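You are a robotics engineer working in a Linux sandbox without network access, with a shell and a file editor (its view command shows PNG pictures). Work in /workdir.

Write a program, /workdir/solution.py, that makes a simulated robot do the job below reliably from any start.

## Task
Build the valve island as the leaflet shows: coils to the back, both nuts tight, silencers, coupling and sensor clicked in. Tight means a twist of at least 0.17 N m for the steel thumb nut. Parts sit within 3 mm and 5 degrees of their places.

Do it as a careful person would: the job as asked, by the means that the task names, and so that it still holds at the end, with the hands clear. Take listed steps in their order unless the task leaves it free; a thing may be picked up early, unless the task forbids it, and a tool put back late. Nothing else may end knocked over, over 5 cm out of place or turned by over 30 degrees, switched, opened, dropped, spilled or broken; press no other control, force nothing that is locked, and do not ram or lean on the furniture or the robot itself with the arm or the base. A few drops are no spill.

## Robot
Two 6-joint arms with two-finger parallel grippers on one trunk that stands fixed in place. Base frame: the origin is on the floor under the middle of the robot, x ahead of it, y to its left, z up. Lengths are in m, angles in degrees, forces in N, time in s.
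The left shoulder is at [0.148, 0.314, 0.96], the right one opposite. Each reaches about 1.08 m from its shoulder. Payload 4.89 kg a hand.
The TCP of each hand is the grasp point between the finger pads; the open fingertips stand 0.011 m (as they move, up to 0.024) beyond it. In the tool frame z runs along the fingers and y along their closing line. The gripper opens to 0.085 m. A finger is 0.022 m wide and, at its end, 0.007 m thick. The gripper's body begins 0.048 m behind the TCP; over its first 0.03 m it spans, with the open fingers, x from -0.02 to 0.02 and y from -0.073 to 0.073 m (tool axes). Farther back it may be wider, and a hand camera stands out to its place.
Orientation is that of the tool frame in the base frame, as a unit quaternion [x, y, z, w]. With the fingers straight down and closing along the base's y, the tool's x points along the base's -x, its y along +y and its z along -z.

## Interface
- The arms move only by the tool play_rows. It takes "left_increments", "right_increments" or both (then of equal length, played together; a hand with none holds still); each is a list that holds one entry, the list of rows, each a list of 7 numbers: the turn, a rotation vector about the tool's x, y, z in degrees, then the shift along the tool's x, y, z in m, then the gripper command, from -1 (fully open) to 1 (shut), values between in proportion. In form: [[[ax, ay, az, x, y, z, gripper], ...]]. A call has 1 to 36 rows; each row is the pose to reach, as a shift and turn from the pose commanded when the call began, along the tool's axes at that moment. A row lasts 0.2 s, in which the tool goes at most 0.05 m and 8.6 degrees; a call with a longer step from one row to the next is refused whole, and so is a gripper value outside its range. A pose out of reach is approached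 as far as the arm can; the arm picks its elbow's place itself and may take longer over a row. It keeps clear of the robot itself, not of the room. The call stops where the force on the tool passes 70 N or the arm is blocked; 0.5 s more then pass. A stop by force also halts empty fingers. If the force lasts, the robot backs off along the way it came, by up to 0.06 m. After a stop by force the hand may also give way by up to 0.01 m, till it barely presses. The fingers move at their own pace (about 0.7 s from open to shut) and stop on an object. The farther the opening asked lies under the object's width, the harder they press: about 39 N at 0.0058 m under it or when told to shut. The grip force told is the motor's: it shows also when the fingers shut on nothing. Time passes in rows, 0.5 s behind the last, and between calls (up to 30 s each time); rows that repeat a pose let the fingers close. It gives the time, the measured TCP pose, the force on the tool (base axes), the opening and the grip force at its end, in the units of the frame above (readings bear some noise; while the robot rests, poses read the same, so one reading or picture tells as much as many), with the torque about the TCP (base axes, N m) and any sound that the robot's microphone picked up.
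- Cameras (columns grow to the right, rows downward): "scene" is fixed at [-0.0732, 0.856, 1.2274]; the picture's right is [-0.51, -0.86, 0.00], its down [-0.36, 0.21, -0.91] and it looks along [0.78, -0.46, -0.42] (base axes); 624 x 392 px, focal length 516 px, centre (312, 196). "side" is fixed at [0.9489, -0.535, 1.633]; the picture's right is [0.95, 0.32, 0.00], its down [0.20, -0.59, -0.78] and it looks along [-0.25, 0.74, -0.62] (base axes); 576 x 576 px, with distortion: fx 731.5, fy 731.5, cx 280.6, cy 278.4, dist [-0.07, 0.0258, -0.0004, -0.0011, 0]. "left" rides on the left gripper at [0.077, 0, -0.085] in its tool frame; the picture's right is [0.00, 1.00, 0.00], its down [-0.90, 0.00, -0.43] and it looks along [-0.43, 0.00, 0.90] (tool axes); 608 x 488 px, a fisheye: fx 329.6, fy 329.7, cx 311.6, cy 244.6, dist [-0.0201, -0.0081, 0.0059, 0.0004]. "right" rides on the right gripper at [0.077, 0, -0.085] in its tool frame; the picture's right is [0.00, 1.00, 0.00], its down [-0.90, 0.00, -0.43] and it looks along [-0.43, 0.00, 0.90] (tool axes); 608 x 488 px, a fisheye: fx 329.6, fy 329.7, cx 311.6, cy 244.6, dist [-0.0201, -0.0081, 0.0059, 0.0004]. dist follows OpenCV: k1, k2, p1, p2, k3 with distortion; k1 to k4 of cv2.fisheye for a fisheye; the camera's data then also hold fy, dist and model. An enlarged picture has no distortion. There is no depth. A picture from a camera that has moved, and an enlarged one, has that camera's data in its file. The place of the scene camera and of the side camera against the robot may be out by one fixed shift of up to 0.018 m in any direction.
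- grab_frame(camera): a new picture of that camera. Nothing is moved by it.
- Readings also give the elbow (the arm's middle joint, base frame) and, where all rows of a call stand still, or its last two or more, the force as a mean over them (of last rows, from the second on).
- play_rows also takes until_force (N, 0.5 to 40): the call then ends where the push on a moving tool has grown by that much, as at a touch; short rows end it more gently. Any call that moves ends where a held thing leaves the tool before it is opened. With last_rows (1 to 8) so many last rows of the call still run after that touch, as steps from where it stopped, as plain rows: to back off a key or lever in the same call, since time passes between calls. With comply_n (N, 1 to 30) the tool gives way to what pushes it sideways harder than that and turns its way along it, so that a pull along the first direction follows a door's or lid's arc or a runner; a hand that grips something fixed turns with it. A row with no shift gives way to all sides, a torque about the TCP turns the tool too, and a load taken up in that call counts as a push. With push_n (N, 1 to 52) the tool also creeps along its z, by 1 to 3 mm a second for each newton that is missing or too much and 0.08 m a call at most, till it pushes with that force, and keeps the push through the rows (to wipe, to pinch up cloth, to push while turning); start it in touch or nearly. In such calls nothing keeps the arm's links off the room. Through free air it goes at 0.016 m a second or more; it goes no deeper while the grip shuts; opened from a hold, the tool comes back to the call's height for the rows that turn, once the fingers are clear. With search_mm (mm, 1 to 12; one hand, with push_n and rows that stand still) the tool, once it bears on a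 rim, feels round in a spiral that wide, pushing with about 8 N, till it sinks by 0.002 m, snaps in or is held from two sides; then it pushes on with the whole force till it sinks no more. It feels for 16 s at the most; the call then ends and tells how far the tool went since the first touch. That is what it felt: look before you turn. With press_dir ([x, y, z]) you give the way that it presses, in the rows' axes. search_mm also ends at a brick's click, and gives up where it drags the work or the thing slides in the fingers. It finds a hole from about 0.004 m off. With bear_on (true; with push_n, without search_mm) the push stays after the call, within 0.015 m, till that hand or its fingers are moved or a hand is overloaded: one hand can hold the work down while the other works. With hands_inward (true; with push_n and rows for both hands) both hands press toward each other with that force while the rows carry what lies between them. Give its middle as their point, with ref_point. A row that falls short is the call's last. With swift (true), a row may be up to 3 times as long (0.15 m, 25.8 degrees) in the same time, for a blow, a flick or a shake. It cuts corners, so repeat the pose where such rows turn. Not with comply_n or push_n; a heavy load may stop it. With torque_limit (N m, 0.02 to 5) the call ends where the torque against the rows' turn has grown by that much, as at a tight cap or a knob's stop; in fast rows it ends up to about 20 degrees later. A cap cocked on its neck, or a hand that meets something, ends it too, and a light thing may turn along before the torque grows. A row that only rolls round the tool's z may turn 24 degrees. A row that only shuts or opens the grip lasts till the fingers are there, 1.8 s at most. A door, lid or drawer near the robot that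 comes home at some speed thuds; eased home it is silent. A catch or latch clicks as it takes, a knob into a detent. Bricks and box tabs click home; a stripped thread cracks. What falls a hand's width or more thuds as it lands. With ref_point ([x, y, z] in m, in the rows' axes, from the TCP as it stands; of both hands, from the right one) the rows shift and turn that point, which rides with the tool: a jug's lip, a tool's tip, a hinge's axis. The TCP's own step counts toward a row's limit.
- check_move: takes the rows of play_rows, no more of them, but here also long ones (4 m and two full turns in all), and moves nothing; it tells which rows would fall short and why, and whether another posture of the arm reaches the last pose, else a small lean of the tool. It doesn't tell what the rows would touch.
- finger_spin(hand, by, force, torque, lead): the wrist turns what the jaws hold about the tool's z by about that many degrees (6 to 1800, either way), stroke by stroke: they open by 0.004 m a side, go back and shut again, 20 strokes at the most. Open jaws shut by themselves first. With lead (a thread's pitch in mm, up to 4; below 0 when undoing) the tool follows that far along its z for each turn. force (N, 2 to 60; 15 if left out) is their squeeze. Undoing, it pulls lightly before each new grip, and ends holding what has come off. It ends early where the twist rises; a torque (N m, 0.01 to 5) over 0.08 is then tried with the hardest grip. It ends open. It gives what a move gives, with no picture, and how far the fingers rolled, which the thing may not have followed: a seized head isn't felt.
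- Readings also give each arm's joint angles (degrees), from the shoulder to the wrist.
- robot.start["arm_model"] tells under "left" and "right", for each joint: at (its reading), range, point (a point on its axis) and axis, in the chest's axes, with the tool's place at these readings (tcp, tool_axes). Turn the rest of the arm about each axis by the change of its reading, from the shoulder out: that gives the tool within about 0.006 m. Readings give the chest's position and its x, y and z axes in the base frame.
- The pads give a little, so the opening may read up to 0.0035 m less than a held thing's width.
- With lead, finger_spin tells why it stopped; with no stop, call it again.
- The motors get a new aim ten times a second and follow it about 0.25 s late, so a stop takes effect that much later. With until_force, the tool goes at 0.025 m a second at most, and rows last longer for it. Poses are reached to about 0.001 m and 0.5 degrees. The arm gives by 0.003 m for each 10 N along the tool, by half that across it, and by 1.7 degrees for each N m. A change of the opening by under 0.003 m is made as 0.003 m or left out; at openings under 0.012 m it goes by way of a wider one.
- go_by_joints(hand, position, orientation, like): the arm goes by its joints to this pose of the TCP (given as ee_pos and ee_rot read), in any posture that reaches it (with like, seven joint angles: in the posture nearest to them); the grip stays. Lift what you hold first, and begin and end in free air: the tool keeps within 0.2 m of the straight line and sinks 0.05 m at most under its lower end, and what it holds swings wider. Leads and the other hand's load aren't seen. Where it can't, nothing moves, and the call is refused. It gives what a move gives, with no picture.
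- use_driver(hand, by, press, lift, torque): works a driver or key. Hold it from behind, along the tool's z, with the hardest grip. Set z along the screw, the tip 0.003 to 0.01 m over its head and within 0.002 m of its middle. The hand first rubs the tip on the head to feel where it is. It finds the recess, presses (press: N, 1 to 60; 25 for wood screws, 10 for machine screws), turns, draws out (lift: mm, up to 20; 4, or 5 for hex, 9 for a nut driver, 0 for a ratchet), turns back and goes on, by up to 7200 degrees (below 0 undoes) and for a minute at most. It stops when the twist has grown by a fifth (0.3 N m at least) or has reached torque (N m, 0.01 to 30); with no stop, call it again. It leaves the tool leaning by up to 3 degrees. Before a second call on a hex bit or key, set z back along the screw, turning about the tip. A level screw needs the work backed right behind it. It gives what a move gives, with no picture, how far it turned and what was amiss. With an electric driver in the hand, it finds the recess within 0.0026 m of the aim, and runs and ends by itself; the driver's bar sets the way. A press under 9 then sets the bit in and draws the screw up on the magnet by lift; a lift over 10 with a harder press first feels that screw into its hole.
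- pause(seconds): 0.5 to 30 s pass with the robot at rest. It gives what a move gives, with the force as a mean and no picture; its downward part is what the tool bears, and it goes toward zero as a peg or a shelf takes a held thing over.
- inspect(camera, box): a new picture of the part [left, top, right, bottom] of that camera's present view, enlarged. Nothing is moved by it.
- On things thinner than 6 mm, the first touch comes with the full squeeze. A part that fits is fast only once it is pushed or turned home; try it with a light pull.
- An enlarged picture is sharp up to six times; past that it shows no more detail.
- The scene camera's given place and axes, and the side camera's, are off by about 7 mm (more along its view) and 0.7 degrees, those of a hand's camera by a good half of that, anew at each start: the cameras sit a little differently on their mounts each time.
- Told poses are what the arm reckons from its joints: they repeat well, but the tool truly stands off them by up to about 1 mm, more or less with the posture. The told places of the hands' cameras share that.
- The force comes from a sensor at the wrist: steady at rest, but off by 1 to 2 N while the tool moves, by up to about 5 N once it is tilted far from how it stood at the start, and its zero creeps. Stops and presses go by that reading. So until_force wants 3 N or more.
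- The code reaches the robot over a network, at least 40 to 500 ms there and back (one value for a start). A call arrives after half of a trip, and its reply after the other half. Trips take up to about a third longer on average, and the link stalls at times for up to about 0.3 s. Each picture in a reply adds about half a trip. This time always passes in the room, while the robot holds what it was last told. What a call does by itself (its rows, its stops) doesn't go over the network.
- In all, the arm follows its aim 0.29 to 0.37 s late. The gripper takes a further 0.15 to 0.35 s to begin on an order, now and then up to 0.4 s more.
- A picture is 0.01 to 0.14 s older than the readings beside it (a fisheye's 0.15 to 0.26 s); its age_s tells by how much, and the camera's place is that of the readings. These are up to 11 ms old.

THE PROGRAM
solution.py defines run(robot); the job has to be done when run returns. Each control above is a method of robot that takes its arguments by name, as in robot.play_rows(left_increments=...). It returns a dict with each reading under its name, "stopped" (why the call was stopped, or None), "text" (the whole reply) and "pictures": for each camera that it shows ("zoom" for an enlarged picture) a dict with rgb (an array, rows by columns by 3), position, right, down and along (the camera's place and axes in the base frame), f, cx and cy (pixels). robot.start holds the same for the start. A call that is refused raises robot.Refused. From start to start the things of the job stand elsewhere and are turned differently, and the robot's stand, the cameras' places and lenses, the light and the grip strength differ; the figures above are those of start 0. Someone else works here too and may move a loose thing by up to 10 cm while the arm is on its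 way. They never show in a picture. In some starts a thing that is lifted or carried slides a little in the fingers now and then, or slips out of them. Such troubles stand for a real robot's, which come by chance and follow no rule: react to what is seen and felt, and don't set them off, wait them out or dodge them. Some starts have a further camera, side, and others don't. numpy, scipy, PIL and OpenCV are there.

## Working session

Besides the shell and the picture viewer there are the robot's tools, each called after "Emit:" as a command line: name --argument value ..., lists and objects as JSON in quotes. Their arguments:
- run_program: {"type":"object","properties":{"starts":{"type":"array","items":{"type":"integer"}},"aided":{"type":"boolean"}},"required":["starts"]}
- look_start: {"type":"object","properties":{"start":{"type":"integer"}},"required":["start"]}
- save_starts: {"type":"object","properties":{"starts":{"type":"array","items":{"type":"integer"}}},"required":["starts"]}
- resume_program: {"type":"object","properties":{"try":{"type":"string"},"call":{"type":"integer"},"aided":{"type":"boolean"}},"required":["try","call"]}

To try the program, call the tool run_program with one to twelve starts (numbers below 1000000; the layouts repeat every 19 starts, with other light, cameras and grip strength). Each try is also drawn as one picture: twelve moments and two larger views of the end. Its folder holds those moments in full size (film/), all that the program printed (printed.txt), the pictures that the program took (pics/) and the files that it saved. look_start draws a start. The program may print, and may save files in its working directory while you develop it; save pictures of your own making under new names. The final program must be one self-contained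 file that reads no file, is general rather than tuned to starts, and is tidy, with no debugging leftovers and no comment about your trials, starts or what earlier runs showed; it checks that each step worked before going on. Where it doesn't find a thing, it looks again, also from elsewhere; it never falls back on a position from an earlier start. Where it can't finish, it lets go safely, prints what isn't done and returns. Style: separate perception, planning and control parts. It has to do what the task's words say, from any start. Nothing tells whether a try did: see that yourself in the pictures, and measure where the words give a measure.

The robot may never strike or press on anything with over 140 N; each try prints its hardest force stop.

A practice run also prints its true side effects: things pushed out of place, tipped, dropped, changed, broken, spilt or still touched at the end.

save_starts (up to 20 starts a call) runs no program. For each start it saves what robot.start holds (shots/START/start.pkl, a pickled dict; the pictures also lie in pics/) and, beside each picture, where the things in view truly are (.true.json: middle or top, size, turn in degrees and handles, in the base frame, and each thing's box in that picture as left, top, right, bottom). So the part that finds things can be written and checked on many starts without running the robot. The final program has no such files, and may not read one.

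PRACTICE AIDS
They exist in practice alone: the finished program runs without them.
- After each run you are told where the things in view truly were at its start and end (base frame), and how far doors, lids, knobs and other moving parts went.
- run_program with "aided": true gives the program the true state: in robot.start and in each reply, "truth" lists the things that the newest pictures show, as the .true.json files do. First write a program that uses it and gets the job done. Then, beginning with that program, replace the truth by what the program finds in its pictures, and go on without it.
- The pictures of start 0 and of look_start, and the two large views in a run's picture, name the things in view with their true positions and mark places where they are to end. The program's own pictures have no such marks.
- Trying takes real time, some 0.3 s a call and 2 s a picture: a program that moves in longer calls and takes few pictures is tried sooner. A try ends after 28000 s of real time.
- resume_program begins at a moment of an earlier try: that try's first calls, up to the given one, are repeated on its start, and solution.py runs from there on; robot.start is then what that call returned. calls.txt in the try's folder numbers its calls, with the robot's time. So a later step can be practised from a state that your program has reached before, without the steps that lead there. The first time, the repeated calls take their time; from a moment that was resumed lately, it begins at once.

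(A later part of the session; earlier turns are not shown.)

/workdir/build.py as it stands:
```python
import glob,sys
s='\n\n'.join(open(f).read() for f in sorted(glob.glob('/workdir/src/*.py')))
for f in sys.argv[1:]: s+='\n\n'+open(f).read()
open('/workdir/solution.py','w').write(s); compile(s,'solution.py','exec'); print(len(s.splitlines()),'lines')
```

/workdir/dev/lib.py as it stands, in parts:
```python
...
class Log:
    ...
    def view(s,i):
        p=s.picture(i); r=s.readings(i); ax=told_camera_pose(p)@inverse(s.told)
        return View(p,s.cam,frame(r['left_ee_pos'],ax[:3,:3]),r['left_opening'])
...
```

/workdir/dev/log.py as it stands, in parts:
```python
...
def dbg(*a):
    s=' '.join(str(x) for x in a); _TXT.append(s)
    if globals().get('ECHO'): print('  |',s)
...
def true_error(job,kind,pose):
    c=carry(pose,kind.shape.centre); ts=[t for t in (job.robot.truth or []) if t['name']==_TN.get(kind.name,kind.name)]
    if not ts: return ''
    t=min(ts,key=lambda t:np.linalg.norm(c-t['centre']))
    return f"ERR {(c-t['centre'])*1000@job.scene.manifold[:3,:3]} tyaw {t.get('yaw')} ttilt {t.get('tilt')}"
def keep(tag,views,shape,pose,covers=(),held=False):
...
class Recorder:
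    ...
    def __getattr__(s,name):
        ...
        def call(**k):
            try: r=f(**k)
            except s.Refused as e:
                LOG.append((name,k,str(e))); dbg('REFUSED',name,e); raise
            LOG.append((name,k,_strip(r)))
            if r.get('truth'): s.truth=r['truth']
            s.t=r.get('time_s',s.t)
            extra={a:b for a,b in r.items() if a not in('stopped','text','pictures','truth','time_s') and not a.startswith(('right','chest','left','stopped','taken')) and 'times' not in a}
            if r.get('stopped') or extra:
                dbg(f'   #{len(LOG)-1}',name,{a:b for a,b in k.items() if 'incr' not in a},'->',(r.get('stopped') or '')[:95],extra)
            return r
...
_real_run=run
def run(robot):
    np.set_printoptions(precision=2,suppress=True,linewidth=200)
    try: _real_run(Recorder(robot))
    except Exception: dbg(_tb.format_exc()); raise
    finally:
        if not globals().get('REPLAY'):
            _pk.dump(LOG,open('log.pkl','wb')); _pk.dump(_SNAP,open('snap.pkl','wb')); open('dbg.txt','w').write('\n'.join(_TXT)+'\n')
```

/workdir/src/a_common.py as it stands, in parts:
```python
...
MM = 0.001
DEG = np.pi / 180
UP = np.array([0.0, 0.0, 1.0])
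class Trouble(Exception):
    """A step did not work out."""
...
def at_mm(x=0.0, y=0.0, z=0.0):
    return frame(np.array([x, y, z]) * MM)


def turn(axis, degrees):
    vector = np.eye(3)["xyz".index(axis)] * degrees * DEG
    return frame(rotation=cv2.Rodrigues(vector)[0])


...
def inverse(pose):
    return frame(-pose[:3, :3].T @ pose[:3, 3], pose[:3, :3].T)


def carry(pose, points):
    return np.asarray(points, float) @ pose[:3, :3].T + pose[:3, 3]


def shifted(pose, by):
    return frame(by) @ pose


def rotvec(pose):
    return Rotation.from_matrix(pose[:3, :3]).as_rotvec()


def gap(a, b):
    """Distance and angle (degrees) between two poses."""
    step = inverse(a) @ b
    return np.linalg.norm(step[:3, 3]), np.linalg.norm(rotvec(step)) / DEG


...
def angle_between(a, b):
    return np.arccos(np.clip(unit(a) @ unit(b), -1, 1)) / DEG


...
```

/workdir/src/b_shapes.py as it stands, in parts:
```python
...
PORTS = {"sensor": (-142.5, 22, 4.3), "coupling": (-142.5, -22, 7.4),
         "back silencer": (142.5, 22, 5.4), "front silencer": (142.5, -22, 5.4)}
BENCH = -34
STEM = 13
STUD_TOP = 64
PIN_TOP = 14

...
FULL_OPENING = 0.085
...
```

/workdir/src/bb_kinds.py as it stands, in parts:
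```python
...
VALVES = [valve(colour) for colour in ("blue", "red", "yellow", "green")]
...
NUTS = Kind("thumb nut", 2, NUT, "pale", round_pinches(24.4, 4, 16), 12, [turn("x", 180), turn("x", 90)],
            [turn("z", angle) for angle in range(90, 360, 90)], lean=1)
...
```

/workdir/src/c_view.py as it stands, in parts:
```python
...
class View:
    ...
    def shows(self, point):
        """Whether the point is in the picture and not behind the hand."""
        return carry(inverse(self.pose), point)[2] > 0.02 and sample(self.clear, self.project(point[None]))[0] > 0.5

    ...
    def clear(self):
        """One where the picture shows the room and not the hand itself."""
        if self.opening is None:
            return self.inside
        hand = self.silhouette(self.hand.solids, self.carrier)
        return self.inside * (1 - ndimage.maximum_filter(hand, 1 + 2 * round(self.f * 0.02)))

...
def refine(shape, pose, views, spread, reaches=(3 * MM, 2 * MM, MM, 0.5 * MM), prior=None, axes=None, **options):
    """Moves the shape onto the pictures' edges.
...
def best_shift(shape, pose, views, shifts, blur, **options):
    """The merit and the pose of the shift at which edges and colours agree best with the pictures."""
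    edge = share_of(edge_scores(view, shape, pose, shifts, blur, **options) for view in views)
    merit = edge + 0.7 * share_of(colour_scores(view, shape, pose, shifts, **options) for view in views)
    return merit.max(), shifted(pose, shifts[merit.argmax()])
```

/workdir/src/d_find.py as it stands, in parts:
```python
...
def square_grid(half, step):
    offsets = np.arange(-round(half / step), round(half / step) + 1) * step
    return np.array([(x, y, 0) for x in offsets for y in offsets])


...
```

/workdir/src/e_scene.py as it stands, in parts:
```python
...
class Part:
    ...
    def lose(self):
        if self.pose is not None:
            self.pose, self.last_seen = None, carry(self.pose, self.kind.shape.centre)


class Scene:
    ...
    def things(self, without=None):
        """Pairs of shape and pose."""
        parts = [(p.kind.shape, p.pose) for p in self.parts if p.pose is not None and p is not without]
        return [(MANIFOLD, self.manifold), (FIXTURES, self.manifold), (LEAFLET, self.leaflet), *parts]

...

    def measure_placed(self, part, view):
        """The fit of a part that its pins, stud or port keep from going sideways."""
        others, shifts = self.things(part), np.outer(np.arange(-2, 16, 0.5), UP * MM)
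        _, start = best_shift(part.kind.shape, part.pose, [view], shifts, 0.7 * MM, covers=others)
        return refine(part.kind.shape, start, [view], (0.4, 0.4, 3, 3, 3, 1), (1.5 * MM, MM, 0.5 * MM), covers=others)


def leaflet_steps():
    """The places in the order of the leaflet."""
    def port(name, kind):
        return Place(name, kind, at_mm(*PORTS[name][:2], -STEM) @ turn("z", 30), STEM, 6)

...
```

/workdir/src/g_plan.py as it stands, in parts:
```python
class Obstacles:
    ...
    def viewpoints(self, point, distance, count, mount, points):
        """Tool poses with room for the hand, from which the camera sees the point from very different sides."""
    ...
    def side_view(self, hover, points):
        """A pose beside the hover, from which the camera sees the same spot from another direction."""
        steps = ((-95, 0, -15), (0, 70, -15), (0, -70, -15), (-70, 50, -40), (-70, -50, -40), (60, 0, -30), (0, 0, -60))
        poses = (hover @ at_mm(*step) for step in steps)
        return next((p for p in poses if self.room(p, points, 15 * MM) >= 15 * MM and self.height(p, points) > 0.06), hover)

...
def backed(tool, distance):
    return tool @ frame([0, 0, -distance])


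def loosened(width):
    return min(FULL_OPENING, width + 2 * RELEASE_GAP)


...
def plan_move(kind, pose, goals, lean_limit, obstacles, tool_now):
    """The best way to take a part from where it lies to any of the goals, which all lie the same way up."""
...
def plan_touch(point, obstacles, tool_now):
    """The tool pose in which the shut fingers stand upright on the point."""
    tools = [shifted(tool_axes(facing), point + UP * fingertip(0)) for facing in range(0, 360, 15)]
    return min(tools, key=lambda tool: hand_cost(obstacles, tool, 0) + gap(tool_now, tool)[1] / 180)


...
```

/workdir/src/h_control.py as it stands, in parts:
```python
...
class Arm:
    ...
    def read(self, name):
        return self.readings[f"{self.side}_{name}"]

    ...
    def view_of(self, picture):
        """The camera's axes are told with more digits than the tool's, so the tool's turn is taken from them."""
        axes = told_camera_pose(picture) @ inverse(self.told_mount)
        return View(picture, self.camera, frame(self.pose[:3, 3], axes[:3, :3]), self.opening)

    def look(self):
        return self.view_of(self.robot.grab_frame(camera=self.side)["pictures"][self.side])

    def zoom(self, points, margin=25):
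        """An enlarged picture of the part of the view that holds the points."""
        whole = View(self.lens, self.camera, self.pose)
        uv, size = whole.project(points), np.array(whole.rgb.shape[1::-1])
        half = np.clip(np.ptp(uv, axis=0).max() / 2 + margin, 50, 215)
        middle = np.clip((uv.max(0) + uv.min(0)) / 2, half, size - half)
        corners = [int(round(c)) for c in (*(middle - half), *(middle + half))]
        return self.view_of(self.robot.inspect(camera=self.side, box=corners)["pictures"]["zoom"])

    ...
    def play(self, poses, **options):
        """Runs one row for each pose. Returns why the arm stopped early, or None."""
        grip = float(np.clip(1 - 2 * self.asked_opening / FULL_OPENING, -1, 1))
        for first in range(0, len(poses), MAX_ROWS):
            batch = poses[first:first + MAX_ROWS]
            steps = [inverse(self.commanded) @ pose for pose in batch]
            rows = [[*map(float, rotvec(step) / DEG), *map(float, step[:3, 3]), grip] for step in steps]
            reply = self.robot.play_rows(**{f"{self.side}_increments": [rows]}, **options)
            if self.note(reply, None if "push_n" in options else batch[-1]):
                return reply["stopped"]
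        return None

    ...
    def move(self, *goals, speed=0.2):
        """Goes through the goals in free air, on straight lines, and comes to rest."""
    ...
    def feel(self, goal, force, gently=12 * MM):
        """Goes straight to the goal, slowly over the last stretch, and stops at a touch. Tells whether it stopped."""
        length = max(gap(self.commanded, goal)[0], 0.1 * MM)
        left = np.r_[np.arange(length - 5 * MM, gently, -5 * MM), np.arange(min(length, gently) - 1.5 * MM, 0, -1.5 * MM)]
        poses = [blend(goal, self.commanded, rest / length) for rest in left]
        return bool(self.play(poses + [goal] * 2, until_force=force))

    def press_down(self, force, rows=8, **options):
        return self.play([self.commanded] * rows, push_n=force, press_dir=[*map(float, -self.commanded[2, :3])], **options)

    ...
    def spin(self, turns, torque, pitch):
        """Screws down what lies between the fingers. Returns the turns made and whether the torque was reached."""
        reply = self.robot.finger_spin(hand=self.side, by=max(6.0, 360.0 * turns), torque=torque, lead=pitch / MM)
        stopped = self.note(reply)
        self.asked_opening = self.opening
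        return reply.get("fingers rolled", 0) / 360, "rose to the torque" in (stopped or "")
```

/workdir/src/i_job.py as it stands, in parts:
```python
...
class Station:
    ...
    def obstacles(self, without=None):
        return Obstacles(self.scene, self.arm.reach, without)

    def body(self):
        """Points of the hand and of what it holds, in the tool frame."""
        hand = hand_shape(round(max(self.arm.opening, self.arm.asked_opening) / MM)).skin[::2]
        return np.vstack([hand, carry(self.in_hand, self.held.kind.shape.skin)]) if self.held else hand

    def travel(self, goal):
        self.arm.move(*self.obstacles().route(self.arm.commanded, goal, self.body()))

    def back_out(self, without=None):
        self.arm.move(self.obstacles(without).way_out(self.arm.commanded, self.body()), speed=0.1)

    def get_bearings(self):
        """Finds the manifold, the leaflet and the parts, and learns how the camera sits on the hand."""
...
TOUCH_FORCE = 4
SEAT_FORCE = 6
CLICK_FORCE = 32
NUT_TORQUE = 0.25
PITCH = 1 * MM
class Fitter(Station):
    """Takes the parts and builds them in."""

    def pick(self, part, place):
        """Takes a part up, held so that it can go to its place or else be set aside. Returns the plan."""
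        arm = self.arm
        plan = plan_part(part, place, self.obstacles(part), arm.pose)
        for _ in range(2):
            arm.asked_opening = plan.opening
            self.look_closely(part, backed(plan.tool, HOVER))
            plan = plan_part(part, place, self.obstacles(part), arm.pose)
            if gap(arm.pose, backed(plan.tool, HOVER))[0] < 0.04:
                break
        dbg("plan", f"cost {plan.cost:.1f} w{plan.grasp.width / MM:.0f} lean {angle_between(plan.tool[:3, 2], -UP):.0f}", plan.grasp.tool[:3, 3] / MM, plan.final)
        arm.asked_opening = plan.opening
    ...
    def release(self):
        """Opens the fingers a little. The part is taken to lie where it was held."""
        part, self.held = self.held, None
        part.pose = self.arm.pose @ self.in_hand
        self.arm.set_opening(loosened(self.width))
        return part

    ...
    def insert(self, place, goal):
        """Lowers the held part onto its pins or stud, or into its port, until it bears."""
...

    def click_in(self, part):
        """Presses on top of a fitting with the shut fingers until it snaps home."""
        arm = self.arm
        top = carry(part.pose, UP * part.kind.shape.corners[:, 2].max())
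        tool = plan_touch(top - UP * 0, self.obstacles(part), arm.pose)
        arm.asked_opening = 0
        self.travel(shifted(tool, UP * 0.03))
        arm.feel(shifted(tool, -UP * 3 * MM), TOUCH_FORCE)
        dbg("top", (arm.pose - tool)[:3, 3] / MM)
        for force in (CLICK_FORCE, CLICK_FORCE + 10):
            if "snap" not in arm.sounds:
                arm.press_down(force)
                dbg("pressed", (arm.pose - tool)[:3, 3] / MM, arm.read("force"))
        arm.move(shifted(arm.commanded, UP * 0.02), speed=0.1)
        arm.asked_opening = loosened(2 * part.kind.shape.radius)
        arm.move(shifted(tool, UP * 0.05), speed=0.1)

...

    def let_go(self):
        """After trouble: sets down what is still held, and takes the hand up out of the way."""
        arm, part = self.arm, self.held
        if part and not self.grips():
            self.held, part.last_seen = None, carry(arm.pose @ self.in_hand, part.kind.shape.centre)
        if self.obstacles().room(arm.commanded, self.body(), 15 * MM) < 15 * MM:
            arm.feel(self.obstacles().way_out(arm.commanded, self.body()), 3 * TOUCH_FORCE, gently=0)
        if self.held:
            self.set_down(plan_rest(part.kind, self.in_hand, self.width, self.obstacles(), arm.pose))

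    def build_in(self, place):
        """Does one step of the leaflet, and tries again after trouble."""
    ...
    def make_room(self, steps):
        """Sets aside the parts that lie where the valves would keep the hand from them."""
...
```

```bash
cd /workdir; python3 - <<'EOF'
import re
def sub(path, old, new, count=1):
    s=open(path).read()
    assert s.count(old)>=1, (path, old)
    open(path,'w').write(s.replace(old,new,count))
sub('src/e_scene.py','''    def measure_placed(self, part, view):
        """The fit of a part that its pins, stud or port keep from going sideways."""
        others, shifts = self.things(part), np.outer(np.arange(-2, 16, 0.5), UP * MM)
        _, start = best_shift(part.kind.shape, part.pose, [view], shifts, 0.7 * MM, covers=others)
        return refine(part.kind.shape, start, [view], (0.4, 0.4, 3, 3, 3, 1), (1.5 * MM, MM, 0.5 * MM), covers=others)
''','''    def measure_placed(self, part, views):
        """The fit of a part that its pins, stud or port keep from going sideways: seated, unless it plainly is not."""
        shape, others, shifts = part.kind.shape, self.things(part), np.outer(np.arange(-2, 16, 0.5), UP * MM)
        seated, raised = (refine(shape, start, views, (0.6, 0.6, 2, 3, 3, 1), (1.5 * MM, MM, 0.5 * MM), covers=others)
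                          for start in (part.pose, best_shift(shape, part.pose, views, shifts, 0.7 * MM, covers=others)[1]))
        return raised if raised.rating > seated.rating + 0.06 else seated
''')
sub('src/e_scene.py','''at_mm(*PORTS[name][:2], -STEM) @ turn("z", 30), STEM, 6)''','''at_mm(*PORTS[name][:2], -SEAT_DEPTH) @ turn("z", 30), SEAT_DEPTH, 7)''')
sub('src/b_shapes.py','STEM = 13\n','STEM = 13\nSEAT_DEPTH = 11.8\n')
sub('src/h_control.py','''    def look(self):
        return self.view_of(self.robot.grab_frame(camera=self.side)["pictures"][self.side])
''','''    def ask(self, control, **arguments):
        try:
            return getattr(self.robot, control)(**arguments)
        except self.robot.Refused as refusal:
            raise Trouble(f"the robot refused: {refusal}") from refusal

    def look(self):
        return self.view_of(self.ask("grab_frame", camera=self.side)["pictures"][self.side])
''')
sub('src/h_control.py','self.robot.inspect(camera=self.side, box=corners)','self.ask("inspect", camera=self.side, box=corners)')
sub('src/h_control.py','self.robot.play_rows(**{','self.ask("play_rows", **{')
sub('src/h_control.py','self.robot.finger_spin(hand','self.ask("finger_spin", hand')

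s=open('src/i_job.py').read()
a=s.index('    def click_in(self, part):'); b=s.index('    def let_go(self):')
s=s[:a]+'''    def click_in(self, part, place):
        """Presses on top of a fitting with the shut fingers until it snaps home."""
        arm = self.arm
        tool = plan_touch(carry(part.pose, UP * part.kind.shape.corners[:, 2].max()), self.obstacles(part), arm.pose)
        arm.asked_opening = 0
        self.travel(shifted(tool, UP * 0.03))
        arm.feel(shifted(tool, -UP * 3 * MM), TOUCH_FORCE)
        dbg("top", (arm.pose - tool)[:3, 3] / MM)
        for force in CLICK_FORCES:
            if "snap" not in arm.sounds:
                arm.press_down(force)
                dbg("pressed", (arm.pose - tool)[:3, 3] / MM, arm.read("force"))
        height = (arm.pose - tool)[2, 3]
        arm.move(shifted(arm.commanded, UP * 0.02), speed=0.1)
        arm.asked_opening = loosened(2 * part.kind.shape.radius)
        arm.move(shifted(tool, UP * 0.05), speed=0.1)
        if "snap" not in arm.sounds and abs(height) > SEATED:
            part.lose()
            raise Trouble(f"the {place.name} does not click in")

    def check_placed(self, part, place, allowed):
        """Looks from two sides whether the part sits in its place, at most so far above it."""
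        arm, corners = self.arm, carry(part.pose, part.kind.shape.corners)
        views = [arm.zoom(corners)]
        self.travel(self.obstacles().side_view(arm.commanded, self.body()))
        views.append(arm.zoom(corners))
        fit = self.scene.measure_placed(part, views)
        off = inverse(part.pose) @ fit.pose
        dbg("placed", f"{fit.rating:.2f}", off[:3, 3] / MM, rotvec(off) / DEG, true_error(self, part.kind, part.pose))
        keep("placed", views, part.kind.shape, fit.pose, self.scene.things(part))
        if fit.rating < 0.4 or off[2, 3] > allowed or angle_between(off[:3, 2], UP) > 5:
            part.lose()
            raise Trouble(f"the {place.name} does not sit in its place")
        part.place, part.gap = place, off[2, 3]

    def put_in(self, place, goal):
        arm, part = self.arm, self.held
        arm.sounds.clear()
        self.insert(place, goal)
        if part.kind is NUTS:
            self.held = None
            arm.spin(3, NUT_TORQUE, PITCH)
        else:
            self.release()
        part.pose = goal
        self.back_out(part)
        if part.kind.detailed:
            self.click_in(part, place)
        self.check_placed(part, place, place.slack * MM if part.kind is NUTS else SEATED)

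    def screw_down(self, nut, distance):
        """Takes hold of a nut on its stud and screws it down that far. Returns the turns made and whether it is tight."""
        arm, pose = self.arm, shifted(nut.pose, UP * max(nut.gap, 0))
        plan = plan_move(NUTS, pose, [pose], NUTS.lean, self.obstacles(nut), arm.pose)
        if not plan:
            raise Trouble(f"the hand cannot get at the {nut.place.name}")
        arm.asked_opening = plan.opening
        self.travel(backed(plan.tool, 0.03))
        if arm.feel(plan.tool, TOUCH_FORCE) and gap(arm.pose, plan.tool)[0] > 3 * MM:
            raise Trouble(f"the fingers cannot get round the {nut.place.name}")
        turns, tight = arm.spin(distance / PITCH, NUT_TORQUE, PITCH)
        nut.gap -= turns * PITCH
        dbg("spun", nut.place.name, turns, tight, f"gap {nut.gap / MM:.2f}", (arm.pose - plan.tool)[:3, 3] / MM, arm.read("ft_torque"))
        self.back_out(nut)
        return turns, tight

    def tighten(self):
        """Runs the nuts down by turns, since one alone would lever the bar up at its other end."""
        nut, other = sorted((part for part in self.scene.parts if part.kind is NUTS), key=lambda nut: -nut.gap)
        tight_in_a_row = 0
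        for _ in range(20):
            try:
                turns, tight = self.screw_down(nut, max(nut.gap - min(other.gap - PITCH / 2, 1.5 * PITCH), PITCH))
            except Trouble as trouble:
                print(f"tightening: {trouble}")
                dbg("TROUBLE", trouble)
                self.let_go()
                turns, tight = 0, False
            tight_in_a_row = tight_in_a_row + 1 if tight else 0
            if tight_in_a_row >= 3 and turns < 0.15:
                return
            nut, other = other, nut
        raise Trouble("the nuts do not come tight")

'''+s[b:]
s=s.replace('CLICK_FORCE = 32\n','CLICK_FORCES = (32, 42)\nSEATED = 3 * MM\n')
s=s.replace('''    """Takes the parts and builds them in."""
''','''    """Takes the parts and builds them in."""

    def __init__(self, robot):
        super().__init__(robot)
        self.width = 0.0        # the opening at which the fingers closed on the held part
''')
a=s.index('def run(robot):')
s=s[:a].rstrip()+'''

    def misplaced(self):
        """Looks over the finished island. Returns the places whose parts are plainly not seated."""
        scene, views = self.scene, []
        for x in (-110, 0, 110):
            point = carry(scene.manifold, np.array([x, 0, 30]) * MM)
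            for pose in self.obstacles().viewpoints(point, 0.2, 2, self.arm.camera.mount, self.body()):
                self.travel(pose)
                views.append(self.arm.zoom(point + square_grid(0.06, 0.06)))
        wrong = []
        for part in scene.parts:
            fit = scene.measure_placed(part, [view for view in views if view.shows(part.pose[:3, 3])] or views)
            dbg("final", part.place.name, f"{fit.rating:.2f} s{fit.support:.2f} seen {fit.seen:.2f}", (inverse(part.pose) @ fit.pose)[:3, 3] / MM)
            if fit.seen > 0.5 and (fit.rating < 0.3 or gap(part.pose, fit.pose)[0] > SEATED):
                wrong.append(part.place)
        return wrong

    def build(self, steps):
        self.get_bearings()
        for place in steps:
            if place.kind is VALVES[0]:
                self.make_room(steps)
            self.build_in(place)
        self.tighten()
        for place in self.misplaced():
            print(f"Not done: the {place.name} does not seem to sit in its place.")

    def withdraw(self):
        """Takes the hand up and away from the work."""
        if self.scene:
            self.let_go()
            self.arm.asked_opening = FULL_OPENING
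            self.travel(self.obstacles().raised(self.arm.commanded, self.scene.manifold[2, 3] + 0.25))


def run(robot):
    fitter, steps = Fitter(robot), leaflet_steps()
    try:
        fitter.build(steps)
    except Trouble as trouble:
        filled = [part.place for part in fitter.scene.parts] if fitter.scene else []
        print(f"Stopped: {trouble}.")
        print("Not done:", ", ".join([*(place.name for place in steps if place not in filled), "tightening the nuts"]))
    try:
        fitter.withdraw()
    except Trouble as trouble:
        print(f"The hand could not be taken clear: {trouble}.")
'''
open('src/i_job.py','w').write(s)
s=open('dev/log.py').read()
s=s.replace("if 'incr' not in a}","if 'incr' not in a and a!='press_dir'}").replace("(r.get('stopped') or '')[:95]","(r.get('stopped') or '').replace('stopped in row','r').replace(' (left hand)','').replace('the force on the tool changed by as much as was asked','TOUCH')[:70]")
open('dev/log.py','w').write(s)
EOF
grep -n "STEM" src/*.py | cut -c1-140; python3 build.py dev/log.py
```

```text
src/b_shapes.py:158:STEM = 13
src/b_shapes.py:203:    return Shape([rod(stem - 1, 0, 1.2, drawn=0), rod(stem, 1.2, STEM, None, colour, drawn=0.5),
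src/b_shapes.py:204:                  rod(radius, STEM, top, None, colour, corners=6, drawn=float(with_hexagon)), *head], step=1.5 * MM)
2062 lines
```

Emit:
run_program --starts '[1008,1009,1011,1012,1014,1015,1016,1020,1021,1022,1023,1024]' --aided true

```text
start 1008: the simulator could not run this start; take another

start 1009: the program ran to its end; ended at 623 s after 258 calls; force stops 0; side effects: none; picture: runs/012_start1009/film.png
truly, at the start (base frame, m): valve gasket middle [0.511, 0.508, 0.724], turned -57.0 degrees; blue valve middle [0.783, 0.267, 0.74], turned 140.0 degrees; valve gasket middle [0.545, 0.437, 0.736], turned -38.0 degrees; red valve middle [0.378, 0.594, 0.74], turned -128.0 degrees; valve gasket middle [0.594, 0.411, 0.736], turned -51.0 degrees; yellow valve middle [0.687, 0.311, 0.74], turned 156.0 degrees; valve gasket middle [0.618, 0.332, 0.724], turned -63.0 degrees; green valve middle [0.444, 0.638, 0.74], turned 167.0 degrees; hold down bar middle [0.731, 0.59, 0.725], turned -40.0 degrees; steel thumb nut middle [0.777, 0.189, 0.728], turned 62.0 degrees; steel thumb nut middle [1.013, 0.51, 0.728], turned 4.0 degrees; exhaust silencer middle [0.908, 0.274, 0.741], turned -20.0 degrees; exhaust silencer middle [0.706, 0.386, 0.741], turned 142.0 degrees; supply coupling middle [0.436, 0.786, 0.739], turned 123.0 degrees; pressure sensor middle [0.546, 0.804, 0.742], turned -138.0 degrees; clamp arm middle [0.308, 0.725, 0.727], turned -45.0 degrees
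truly, at the end (base frame, m): valve gasket middle [0.733, 0.46, 0.756], turned 135.0 degrees; blue valve middle [0.771, 0.255, 0.731], turned 162.0 degrees; valve gasket middle [0.668, 0.523, 0.756], turned -45.0 degrees; red valve middle [0.378, 0.594, 0.74], turned -128.0 degrees; valve gasket middle [0.637, 0.556, 0.756], turned 135.0 degrees; yellow valve middle [0.687, 0.311, 0.74], turned 156.0 degrees; valve gasket middle [0.7, 0.492, 0.756], turned -45.0 degrees; green valve middle [0.444, 0.638, 0.74], turned 167.0 degrees; hold down bar middle [0.445, 0.749, 0.725], turned 45.0 degrees; steel thumb nut middle [0.777, 0.189, 0.728], turned 62.0 degrees; steel thumb nut middle [1.013, 0.51, 0.728], turned 4.0 degrees; exhaust silencer middle [0.908, 0.274, 0.741], turned -20.0 degrees; exhaust silencer middle [0.706, 0.386, 0.741], turned 142.0 degrees; supply coupling middle [0.436, 0.786, 0.739], turned 123.0 degrees; pressure sensor middle [0.546, 0.804, 0.742], turned -138.0 degrees
blue valve: stopped in row 6 (left hand): the held thing left the tool; the commanded pose is now the measured one
Stopped: the blue valve could not be built in.
Not done: blue valve, red valve, yellow valve, green valve, back silencer, front silencer, sensor, coupling, hold-down bar, left nut, right nut, tightening the nuts

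start 1011: the simulator could not run this start; take another

start 1012: the simulator could not run this start; take another

start 1014: the simulator could not run this start; take another

start 1015: the program ran to its end; ended at 1291 s after 400 calls; force stops 0; side effects: none; picture: runs/012_start1015/film.png
truly, at the start (base frame, m): valve gasket middle [0.485, 0.473, 0.725], turned -47.0 degrees; blue valve middle [0.725, 0.293, 0.74], turned 115.0 degrees; valve gasket middle [0.553, 0.441, 0.736], turned -45.0 degrees; red valve middle [0.417, 0.562, 0.74], turned -140.0 degrees; valve gasket middle [0.57, 0.391, 0.734], turned -52.0 degrees; yellow valve middle [0.83, 0.339, 0.74], turned 34.0 degrees; valve gasket middle [0.655, 0.323, 0.722], turned -20.0 degrees; green valve middle [0.467, 0.744, 0.74], turned -140.0 degrees; hold down bar middle [0.568, 0.512, 0.725], turned -50.0 degrees; steel thumb nut middle [0.835, 0.246, 0.728], turned -63.0 degrees; steel thumb nut middle [0.935, 0.309, 0.728], turned -79.0 degrees; exhaust silencer middle [0.985, 0.454, 0.741], turned -161.0 degrees; exhaust silencer middle [0.788, 0.15, 0.741], turned -136.0 degrees; supply coupling middle [0.555, 0.665, 0.739], turned -23.0 degrees; pressure sensor middle [0.404, 0.647, 0.742], turned -36.0 degrees
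truly, at the end (base frame, m): valve gasket middle [0.732, 0.459, 0.756], turned -45.0 degrees; blue valve middle [0.643, 0.562, 0.778], turned -45.0 degrees; valve gasket middle [0.636, 0.555, 0.756], turned 135.0 degrees; red valve middle [0.675, 0.53, 0.778], turned -45.0 degrees; valve gasket middle [0.668, 0.524, 0.756], turned -45.0 degrees; yellow valve middle [0.707, 0.498, 0.778], turned -45.0 degrees; valve gasket middle [0.7, 0.491, 0.756], turned -45.0 degrees; green valve middle [0.739, 0.466, 0.778], turned -45.0 degrees; hold down bar middle [0.685, 0.508, 0.797], turned 135.0 degrees; steel thumb nut middle [0.608, 0.584, 0.81], turned -51.0 degrees; steel thumb nut middle [0.761, 0.431, 0.81], turned 18.0 degrees; exhaust silencer middle [0.77, 0.391, 0.763], turned -165.0 degrees; exhaust silencer middle [0.801, 0.422, 0.763], turned -165.0 degrees; supply coupling middle [0.568, 0.593, 0.761], turned -109.0 degrees; pressure sensor middle [0.599, 0.624, 0.764], turned -43.0 degrees; leaflet middle [0.822, 0.65, 0.863], turned -44.0 degrees
Not done: the gasket 4 does not seem to sit in its place.
Not done: the gasket 1 does not seem to sit in its place.

start 1016: the program ran to its end; ended at 332 s after 142 calls; force stops 0; side effects: none; picture: runs/012_start1016/film.png
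truly, at the start (base frame, m): valve gasket middle [0.507, 0.453, 0.732], turned -38.0 degrees; blue valve middle [1.03, 0.423, 0.74], turned 134.0 degrees; valve gasket middle [0.575, 0.463, 0.732], turned -44.0 degrees; red valve middle [0.48, 0.59, 0.74], turned 111.0 degrees; valve gasket middle [0.585, 0.399, 0.736], turned -51.0 degrees; yellow valve middle [0.809, 0.326, 0.74], turned -38.0 degrees; valve gasket middle [0.63, 0.374, 0.736], turned -28.0 degrees; green valve middle [0.424, 0.736, 0.74], turned -9.0 degrees; hold down bar middle [0.762, 0.585, 0.725], turned -45.0 degrees; steel thumb nut middle [0.819, 0.219, 0.728], turned -9.0 degrees; steel thumb nut middle [0.892, 0.278, 0.728], turned -118.0 degrees; exhaust silencer middle [0.697, 0.307, 0.741], turned 89.0 degrees; exhaust silencer middle [0.946, 0.325, 0.741], turned 64.0 degrees; supply coupling middle [0.753, 0.521, 0.747], turned -49.0 degrees; pressure sensor middle [0.524, 0.682, 0.742], turned 179.0 degrees; clamp arm middle [0.308, 0.725, 0.727], turned -45.0 degrees
truly, at the end (base frame, m): valve gasket middle [0.732, 0.46, 0.756], turned -45.0 degrees; blue valve middle [0.444, 0.785, 0.759], turned -2.0 degrees; valve gasket middle [0.668, 0.523, 0.756], turned -45.0 degrees; red valve middle [0.48, 0.59, 0.74], turned 111.0 degrees; valve gasket middle [0.636, 0.555, 0.756], turned 135.0 degrees; yellow valve middle [0.809, 0.326, 0.74], turned -38.0 degrees; valve gasket middle [0.7, 0.492, 0.756], turned -45.0 degrees; green valve middle [0.418, 0.724, 0.74], turned -9.0 degrees; hold down bar middle [0.762, 0.585, 0.725], turned -45.0 degrees; steel thumb nut middle [0.819, 0.219, 0.728], turned -9.0 degrees; steel thumb nut middle [0.892, 0.278, 0.728], turned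 -118.0 degrees; exhaust silencer middle [0.697, 0.307, 0.741], turned 89.0 degrees; exhaust silencer middle [0.946, 0.325, 0.741], turned 64.0 degrees; supply coupling middle [0.388, 0.608, 0.739], turned -31.0 degrees; pressure sensor middle [0.524, 0.682, 0.742], turned 179.0 degrees; piston sensor middle [0.356, 0.879, 0.756], turned -45.0 degrees
blue valve: the blue valve has slid too far in the fingers
Stopped: stopped in row 19 (left hand): the held thing left the tool; the commanded pose is now the measured one.
Not done: blue valve, red valve, yellow valve, green valve, back silencer, front silencer, sensor, coupling, hold-down bar, left nut, right nut, tightening the nuts

start 1020: the program ran to its end; ended at 1358 s after 400 calls; force stops 0; side effects: none; picture: runs/012_start1020/film.png
truly, at the start (base frame, m): valve gasket middle [0.512, 0.472, 0.736], turned -52.0 degrees; blue valve middle [0.767, 0.317, 0.74], turned -125.0 degrees; valve gasket middle [0.549, 0.435, 0.736], turned -40.0 degrees; red valve middle [0.469, 0.578, 0.74], turned -113.0 degrees; valve gasket middle [0.592, 0.408, 0.736], turned -43.0 degrees; yellow valve middle [0.996, 0.447, 0.74], turned 145.0 degrees; valve gasket middle [0.658, 0.333, 0.722], turned -47.0 degrees; green valve middle [0.475, 0.677, 0.74], turned -126.0 degrees; hold down bar middle [0.741, 0.581, 0.725], turned 145.0 degrees; steel thumb nut middle [0.861, 0.352, 0.728], turned -34.0 degrees; steel thumb nut middle [0.877, 0.226, 0.728], turned -96.0 degrees; exhaust silencer middle [0.855, 0.47, 0.741], turned -62.0 degrees; exhaust silencer middle [0.842, 0.412, 0.741], turned 148.0 degrees; supply coupling middle [0.597, 0.811, 0.739], turned -157.0 degrees; pressure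 sensor middle [0.425, 0.735, 0.742], turned 85.0 degrees; clamp arm middle [0.308, 0.725, 0.727], turned -45.0 degrees
truly, at the end (base frame, m): valve gasket middle [0.636, 0.556, 0.756], turned 135.0 degrees; blue valve middle [0.643, 0.562, 0.778], turned -45.0 degrees; valve gasket middle [0.7, 0.492, 0.756], turned -45.0 degrees; red valve middle [0.675, 0.53, 0.778], turned -45.0 degrees; valve gasket middle [0.669, 0.523, 0.756], turned -45.0 degrees; yellow valve middle [0.707, 0.499, 0.778], turned -45.0 degrees; valve gasket middle [0.732, 0.46, 0.756], turned -45.0 degrees; green valve middle [0.739, 0.466, 0.778], turned -45.0 degrees; hold down bar middle [0.685, 0.508, 0.797], turned 135.0 degrees; steel thumb nut middle [0.761, 0.431, 0.809], turned -58.0 degrees; steel thumb nut middle [0.608, 0.584, 0.81], turned 45.0 degrees; exhaust silencer middle [0.801, 0.422, 0.763], turned -103.0 degrees; exhaust silencer middle [0.77, 0.391, 0.763], turned 135.0 degrees; supply coupling middle [0.568, 0.593, 0.761], turned 133.0 degrees; pressure sensor middle [0.599, 0.624, 0.764], turned 139.0 degrees; leaflet middle [0.844, 0.667, 0.863], turned -45.0 degrees
Not done: the gasket 4 does not seem to sit in its place.
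Not done: the gasket 3 does not seem to sit in its place.
Not done: the gasket 1 does not seem to sit in its place.
Not done: the gasket 2 does not seem to sit in its place.

start 1021: the program did not end by itself; ended at 65 s after 33 calls; force stops 0; side effects: none; picture: runs/012_start1021/film.png
truly, at the start (base frame, m): valve gasket middle [0.468, 0.509, 0.722], turned -56.0 degrees; blue valve middle [0.858, 0.21, 0.74], turned -20.0 degrees; valve gasket middle [0.547, 0.438, 0.736], turned -36.0 degrees; red valve middle [0.381, 0.563, 0.74], turned -50.0 degrees; valve gasket middle [0.591, 0.405, 0.736], turned -42.0 degrees; yellow valve middle [0.79, 0.276, 0.74], turned 127.0 degrees; valve gasket middle [0.625, 0.366, 0.736], turned -45.0 degrees; green valve middle [0.451, 0.757, 0.74], turned -39.0 degrees; hold down bar middle [0.729, 0.561, 0.725], turned 136.0 degrees; steel thumb nut middle [0.696, 0.371, 0.728], turned -108.0 degrees; steel thumb nut middle [0.585, 0.313, 0.728], turned 157.0 degrees; exhaust silencer middle [0.677, 0.288, 0.741], turned -137.0 degrees; exhaust silencer middle [0.637, 0.301, 0.741], turned 71.0 degrees; supply coupling middle [0.501, 0.613, 0.739], turned 35.0 degrees; pressure sensor middle [0.559, 0.661, 0.742], turned -115.0 degrees; leaflet middle [0.773, 0.67, 0.863], turned -46.0 degrees
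truly, at the end (base frame, m): valve gasket middle [0.468, 0.509, 0.722], turned -56.0 degrees; blue valve middle [0.858, 0.21, 0.74], turned -20.0 degrees; valve gasket middle [0.547, 0.438, 0.736], turned -36.0 degrees; red valve middle [0.381, 0.563, 0.74], turned -50.0 degrees; valve gasket middle [0.591, 0.405, 0.736], turned -42.0 degrees; yellow valve middle [0.79, 0.276, 0.74], turned 127.0 degrees; valve gasket middle [0.625, 0.366, 0.736], turned -45.0 degrees; green valve middle [0.451, 0.757, 0.74], turned -39.0 degrees; hold down bar middle [0.729, 0.561, 0.725], turned 136.0 degrees; steel thumb nut middle [0.696, 0.371, 0.728], turned -108.0 degrees; steel thumb nut middle [0.585, 0.313, 0.728], turned 157.0 degrees; exhaust silencer middle [0.677, 0.288, 0.741], turned -137.0 degrees; exhaust silencer middle [0.637, 0.301, 0.741], turned 71.0 degrees; supply coupling middle [0.501, 0.613, 0.739], turned 35.0 degrees; pressure sensor middle [0.559, 0.661, 0.742], turned -115.0 degrees; leaflet middle [0.773, 0.67, 0.863], turned -46.0 degrees

start 1022: the simulator could not run this start; take another

start 1023: the simulator could not run this start; take another

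start 1024: the program ran to its end; ended at 901 s after 340 calls; force stops 0; side effects: none; picture: runs/012_start1024/film.png
truly, at the start (base frame, m): valve gasket middle [0.495, 0.457, 0.733], turned -44.0 degrees; blue valve middle [0.809, 0.229, 0.74], turned -76.0 degrees; valve gasket middle [0.554, 0.441, 0.736], turned -44.0 degrees; red valve middle [0.454, 0.637, 0.74], turned 98.0 degrees; valve gasket middle [0.682, 0.354, 0.722], turned -45.0 degrees; yellow valve middle [1.022, 0.398, 0.74], turned -25.0 degrees; valve gasket middle [0.629, 0.369, 0.736], turned -49.0 degrees; green valve middle [0.476, 0.533, 0.74], turned 103.0 degrees; hold down bar middle [0.717, 0.603, 0.725], turned -48.0 degrees; steel thumb nut middle [0.888, 0.294, 0.728], turned 22.0 degrees; steel thumb nut middle [1.034, 0.511, 0.728], turned 115.0 degrees; exhaust silencer middle [0.639, 0.435, 0.741], turned -45.0 degrees; exhaust silencer middle [0.71, 0.301, 0.741], turned -127.0 degrees; supply coupling middle [0.67, 0.866, 0.739], turned 25.0 degrees; pressure sensor middle [0.519, 0.666, 0.742], turned -47.0 degrees; clamp arm middle [0.308, 0.725, 0.727], turned -45.0 degrees
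truly, at the end (base frame, m): valve gasket middle [0.732, 0.46, 0.756], turned -45.0 degrees; blue valve middle [0.643, 0.562, 0.778], turned -45.0 degrees; valve gasket middle [0.636, 0.556, 0.756], turned 135.0 degrees; red valve middle [0.675, 0.53, 0.778], turned -45.0 degrees; valve gasket middle [0.701, 0.492, 0.756], turned -45.0 degrees; yellow valve middle [0.707, 0.498, 0.778], turned -45.0 degrees; valve gasket middle [0.669, 0.524, 0.756], turned -45.0 degrees; green valve middle [0.738, 0.467, 0.778], turned -45.0 degrees; hold down bar middle [0.684, 0.508, 0.797], turned -45.0 degrees; steel thumb nut middle [0.608, 0.584, 0.813], turned 116.0 degrees; steel thumb nut middle [1.034, 0.511, 0.728], turned 115.0 degrees; exhaust silencer middle [0.77, 0.391, 0.763], turned 16.0 degrees; exhaust silencer middle [0.801, 0.422, 0.763], turned -41.0 degrees; supply coupling middle [0.568, 0.593, 0.761], turned 67.0 degrees; pressure sensor middle [0.599, 0.624, 0.764], turned -46.0 degrees; leaflet middle [0.835, 0.676, 0.863], turned -43.0 degrees
right nut: the hand cannot get at the thumb nut
right nut: the hand cannot get at the thumb nut
right nut: the hand cannot get at the thumb nut
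right nut: the hand cannot get at the thumb nut
right nut: the hand cannot get at the thumb nut
right nut: the hand cannot get at the thumb nut
right nut: the hand cannot get at the thumb nut
right nut: the hand cannot get at the thumb nut
Stopped: the right nut could not be built in.
Not done: right nut, tightening the nuts
```

```bash
cd /workdir; free -g; ls runs | tail -14; ls -la runs/012_start1021 | head -20; cat runs/012_start1021/printed.txt | tail; tail -5 runs/012_start1021/calls.txt | cut -c1-250; ls runs/012_start1008 2>/dev/null; df -h . | tail -1; cat /sys/fs/cgroup/memory.max /sys/fs/cgroup/memory.peak /sys/fs/cgroup/memory.events 2>/dev/null
```

```text
               total        used        free      shared  buff/cache   available
Mem:               3           0           3           0           0           3
Swap:              0           0           0
011_start3
011_start6
012_start1008
012_start1009
012_start1011
012_start1012
012_start1014
012_start1015
012_start1016
012_start1020
012_start1021
012_start1022
012_start1023
012_start1024
total 1604
drwxr-xr-x  4 agent agent    4096 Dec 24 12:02 .
drwxr-xr-x 41 agent agent    4096 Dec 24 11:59 ..
-rw-r--r--  1 agent agent     640 Jan  1  1970 calls.txt
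drwxr-xr-x  2 agent agent    4096 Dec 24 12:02 film
-rw-r--r--  1 agent agent 1512553 Jan  1  1970 film.png
drwxr-xr-x  2 agent agent    4096 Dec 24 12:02 pics
-rw-r--r--  1 agent agent       0 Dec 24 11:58 printed.txt
-rw-r--r--  1 agent agent  104067 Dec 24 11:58 solution.py
29 56.1 s inspect
30 60.4 s play_rows
31 60.6 s inspect
32 64.8 s play_rows
33 65.0 s inspect
pics
printed.txt
solution.py
/dev/vda        252G  2.4G   79G   3% /
```

```bash
cd /workdir; for s in 1008 1011 1012 1014 1022 1023; do echo $s $(ls runs/012_start$s/pics | wc -l) $(cat runs/012_start$s/printed.txt | head -3); done; dmesg 2>/dev/null | tail -5 | cut -c1-200; python3 - <<'EOF'
import cv2,glob
from collections import Counter
print(Counter(cv2.imread(f).shape for f in glob.glob('/workdir/runs/012_start1015/pics/*.png')))
EOF
grep -E "^==|TROUBLE|search |recheck" runs/012_start1009/dbg.txt | cut -c1-150 | tail -60
```

```text
1008 40
1011 40
1012 40
1014 40
1022 40
1023 40
Counter({(608, 608, 3): 92, (488, 608, 3): 10, (392, 624, 3): 1, (576, 576, 3): 1})
== gasket 1  call 33 t 60 cpu 87
== gasket 2  call 52 t 108 cpu 92
== gasket 3  call 71 t 152 cpu 95
== gasket 4  call 90 t 192 cpu 97
== blue valve  call 127 t 294 cpu 114
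TROUBLE stopped in row 6 (left hand): the held thing left the tool; the commanded pose is now the measured one
search blue valve True 0.11 [194.8 -49.2   3.2] yaw 96.9 tilt 0.1
search blue valve False 0.87 [234.7 -28.7 -23.8] yaw 61.3 tilt 90.0
```

```bash
cd /workdir; sed -n '/== blue valve/,$p' runs/012_start1009/dbg.txt | cut -c1-170 | head -40; echo; sed -n '/== gasket 4/,$p' runs/012_start1016/dbg.txt | cut -c1-170 | head -60
```

```text
== blue valve  call 127 t 294 cpu 114
close blue valve 0.73 s0.73 c0.96 [789.5 274.2 719.7] yaw 140.3 tilt 0.2 moved [0.25 0.11 0.55] ERR [ 0.3   0.35 -0.01] tyaw 140.0 ttilt 0
plan cost 0.9 w21 lean 10 [ 0.   -4.32 41.48] True
shut 22.0 29.4 [-0.5, -0.2, 1.5] [-0.58 -0.07  0.04]
   #137 play_rows {} -> r 6: the held thing left the tool; the commanded pose is now the measu {}
TROUBLE stopped in row 6 (left hand): the held thing left the tool; the commanded pose is now the measured one
search blue valve True 0.11 [194.8 -49.2   3.2] yaw 96.9 tilt 0.1
search blue valve False 0.87 [234.7 -28.7 -23.8] yaw 61.3 tilt 90.0
close blue valve 0.86 s0.86 c0.98 [830.3 321.8 730.7] yaw -53.0 tilt 90.1 moved [-0.08 -0.07  0.82] ERR [ 0.09  0.56 -0.34] tyaw -20.0 ttilt 90
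plan cost 15.5 w80 lean 0 [-3.51  9.3  19.5 ] False
shut 80.8 29.6 [-0.2, 0.2, 0.6] [ 0.32  0.23 -0.43]
in hand 0.88 s0.88 c0.98 [-0.42 -0.05  0.88] [-0.08 -0.31 -0.29] ERR [-0.25 -0.16 -1.07] tyaw -76.0 ttilt 90
close blue valve 0.80 s0.80 c0.98 [792.7 277.2 730.5] yaw 53.8 tilt 90.0 moved [-0.01  0.15  0.4 ] ERR [ 0.32  0.54 -0.5 ] tyaw 161.0 ttilt 90
plan cost 15.3 w80 lean 0 [-3.51  9.3  19.5 ] False
shut 80.8 29.7 [-0.4, 0.4, 0.6] [-0.18 -0.46  0.21]
in hand 0.87 s0.87 c0.98 [-0.06 -0.03  0.37] [ 0.25 -0.28 -0.37] ERR [ 0.41 -0.04 -0.62] tyaw -146.0 ttilt 90
   #175 play_rows {'until_force': 4} -> r 9: TOUCH; the commanded pose now lies on the row's line, as far alon {}
close blue valve 0.79 s0.79 c0.98 [750.5 262.8 730.6] yaw -43.9 tilt 89.8 moved [-0.2   0.11  0.6 ] ERR [ 0.42  0.17 -0.33] tyaw 161.0 ttilt 90
plan cost 15.3 w80 lean 0 [-3.51  9.3  19.5 ] False
shut 80.8 29.8 [-0.2, 0.2, 1.8] [-0.16  0.24 -0.42]
in hand 0.87 s0.87 c0.98 [-0.25  0.11  3.3 ] [-0.19  0.68 -0.12] ERR [ 0.84 -0.03 -1.62] tyaw 121.0 ttilt 91
close blue valve 0.81 s0.81 c0.97 [749.5 263.2 730.4] yaw 88.5 tilt 90.0 moved [-0.67  0.27  0.46] ERR [ 0.81 -0.22 -0.56] tyaw 162.0 ttilt 90
plan cost 15.3 w80 lean 0 [-3.51  9.3  19.5 ] False
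shut 80.8 29.5 [-0.1, 0.3, 0.8] [ 0.1   0.08 -0.45]
in hand 0.89 s0.89 c0.98 [-0.22 -0.05  0.77] [-0.22 -0.02 -0.25] ERR [ 0.12 -0.31 -0.93] tyaw -174.0 ttilt 90
close blue valve 0.88 s0.88 c0.97 [750.2 262.6 730.5] yaw 22.1 tilt 89.9 moved [-0.08  0.08  0.43] ERR [ 0.26 -0.04 -0.42] tyaw 162.0 ttilt 90
plan cost 15.3 w80 lean 0 [-3.51  9.3  19.5 ] False
shut 80.8 30.3 [-0.1, 0.4, 0.8] [-0.11 -0.16 -0.51]
in hand 0.88 s0.88 c0.98 [-0.12 -0.07  0.82] [ 0.08 -0.16 -0.38] ERR [ 0.69  0.02 -0.79] tyaw -137.0 ttilt 90
   #223 play_rows {'until_force': 4} -> r 9: TOUCH; the commanded pose now lies on the row's line, as far alon {}
close blue valve 0.80 s0.80 c0.97 [750.1 263.2 730.2] yaw -162.9 tilt 90.1 moved [-0.07  0.45 -0.04] ERR [ 0.53 -0.48 -0.83] tyaw 162.0 ttilt 90
plan cost 15.3 w80 lean 0 [-3.51  9.3  19.5 ] False
shut 80.8 29.8 [0.1, 0.4, 1.1] [-0.53 -0.02  0.18]
in hand 0.86 s0.86 c0.97 [0.06 0.05 0.29] [-0.09 -0.43 -0.27] ERR [ 1.1  -0.47 -1.53] tyaw 17.0 ttilt 90
close blue valve 0.81 s0.81 c0.97 [749.9 262.8 730.6] yaw -44.2 tilt 89.8 moved [-1.03 -0.06  0.84] ERR [-0.01 -0.17 -0.3 ] tyaw 162.0 ttilt 90
plan cost 15.3 w80 lean 0 [-3.51  9.3  19.5 ] False
shut 80.8 30.0 [0.0, 0.4, 0.8] [ 0.33 -0.05 -0.49]
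in hand 0.89 s0.89 c0.98 [-0.31 -0.08  0.77] [-0.11  0.21 -0.41] ERR [ 0.51  0.21 -0.64] tyaw 146.0 ttilt 91

== gasket 4  call 90 t 182 cpu 105
close gasket 0.98 s0.98 c1.00 [505.4 454.8 729.7] yaw -37.0 tilt 46.4 moved [-0.07  0.82  0.66] ERR [-0.92  0.05 -0.93] tyaw -38.0 ttilt 43
plan cost 4.0 w62 lean 37 [-3.28  0.   20.58] True
shut 61.9 33.0 [0.1, 0.6, -0.4] [ 0.14  0.09 -0.47]
in hand 0.81 s0.81 c1.00 [0.12 0.25 0.24] [ 0.15 -0.11 -0.21] ERR [-0.68  0.02 -1.04] tyaw -45.0 ttilt 3
manifold s1.00 seen 0.17 [-0.16  0.08  0.14]
   #104 play_rows {'until_force': 6} -> r 16: TOUCH; the commanded pose now lies on the row's line, as far alo {}
down [-0.13  0.11  1.06] [-0.1, -0.1, 1.1]
placed 1.00 [ 0.31  0.16 -0.3 ] [-0.01  0.35 -0.21] ERR [-0.53 -0.32 -0.79] tyaw -45.0 ttilt 0
close coupling 0.93 s0.93 c1.00 [752.3 521.3 727.1] yaw -18.0 tilt 0.0 moved [0.25 0.64 0.07] ERR [-0.67 -0.28 -0.95] tyaw -49.0 ttilt 0
plan cost 9.2 w19 lean 0 [ 0.    0.   45.11] False
shut 18.7 33.1 [-0.4, 0.1, 0.2] [-0.19  0.26  0.36]
in hand 0.74 s0.91 c0.59 [-0.16  0.17 -0.  ] [ 0.08 -0.37 -0.03] ERR [-0.34  0.04 -1.31] tyaw -31.0 ttilt 0
   #123 play_rows {'until_force': 4} -> r 9: TOUCH; the commanded pose now lies on the row's line, as far alon {}
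== blue valve  call 125 t 273 cpu 118
close blue valve 0.78 s0.78 c0.92 [1037.8  431.4  718.9] yaw 134.9 tilt 1.4 moved [ 1.71  1.51 -0.05] ERR [-0.36  1.63 -1.02] tyaw 134.0 ttilt 0
plan cost 7.3 w21 lean 31 [ 0.   35.79 46.99] True
shut 22.0 33.3 [0.9, 0.5, 0.9] [ 0.66  0.03 -0.08]
in hand 0.77 s0.77 c0.89 [19.58  0.15 -1.54] [ 0.17 22.2   0.19] ERR [-0.27  7.59 -6.99] tyaw -46.0 ttilt 2
TROUBLE the blue valve has slid too far in the fingers
   #141 play_rows {} -> r 19: the held thing left the tool; the commanded pose is now the meas {'heard': 'thud'}
```

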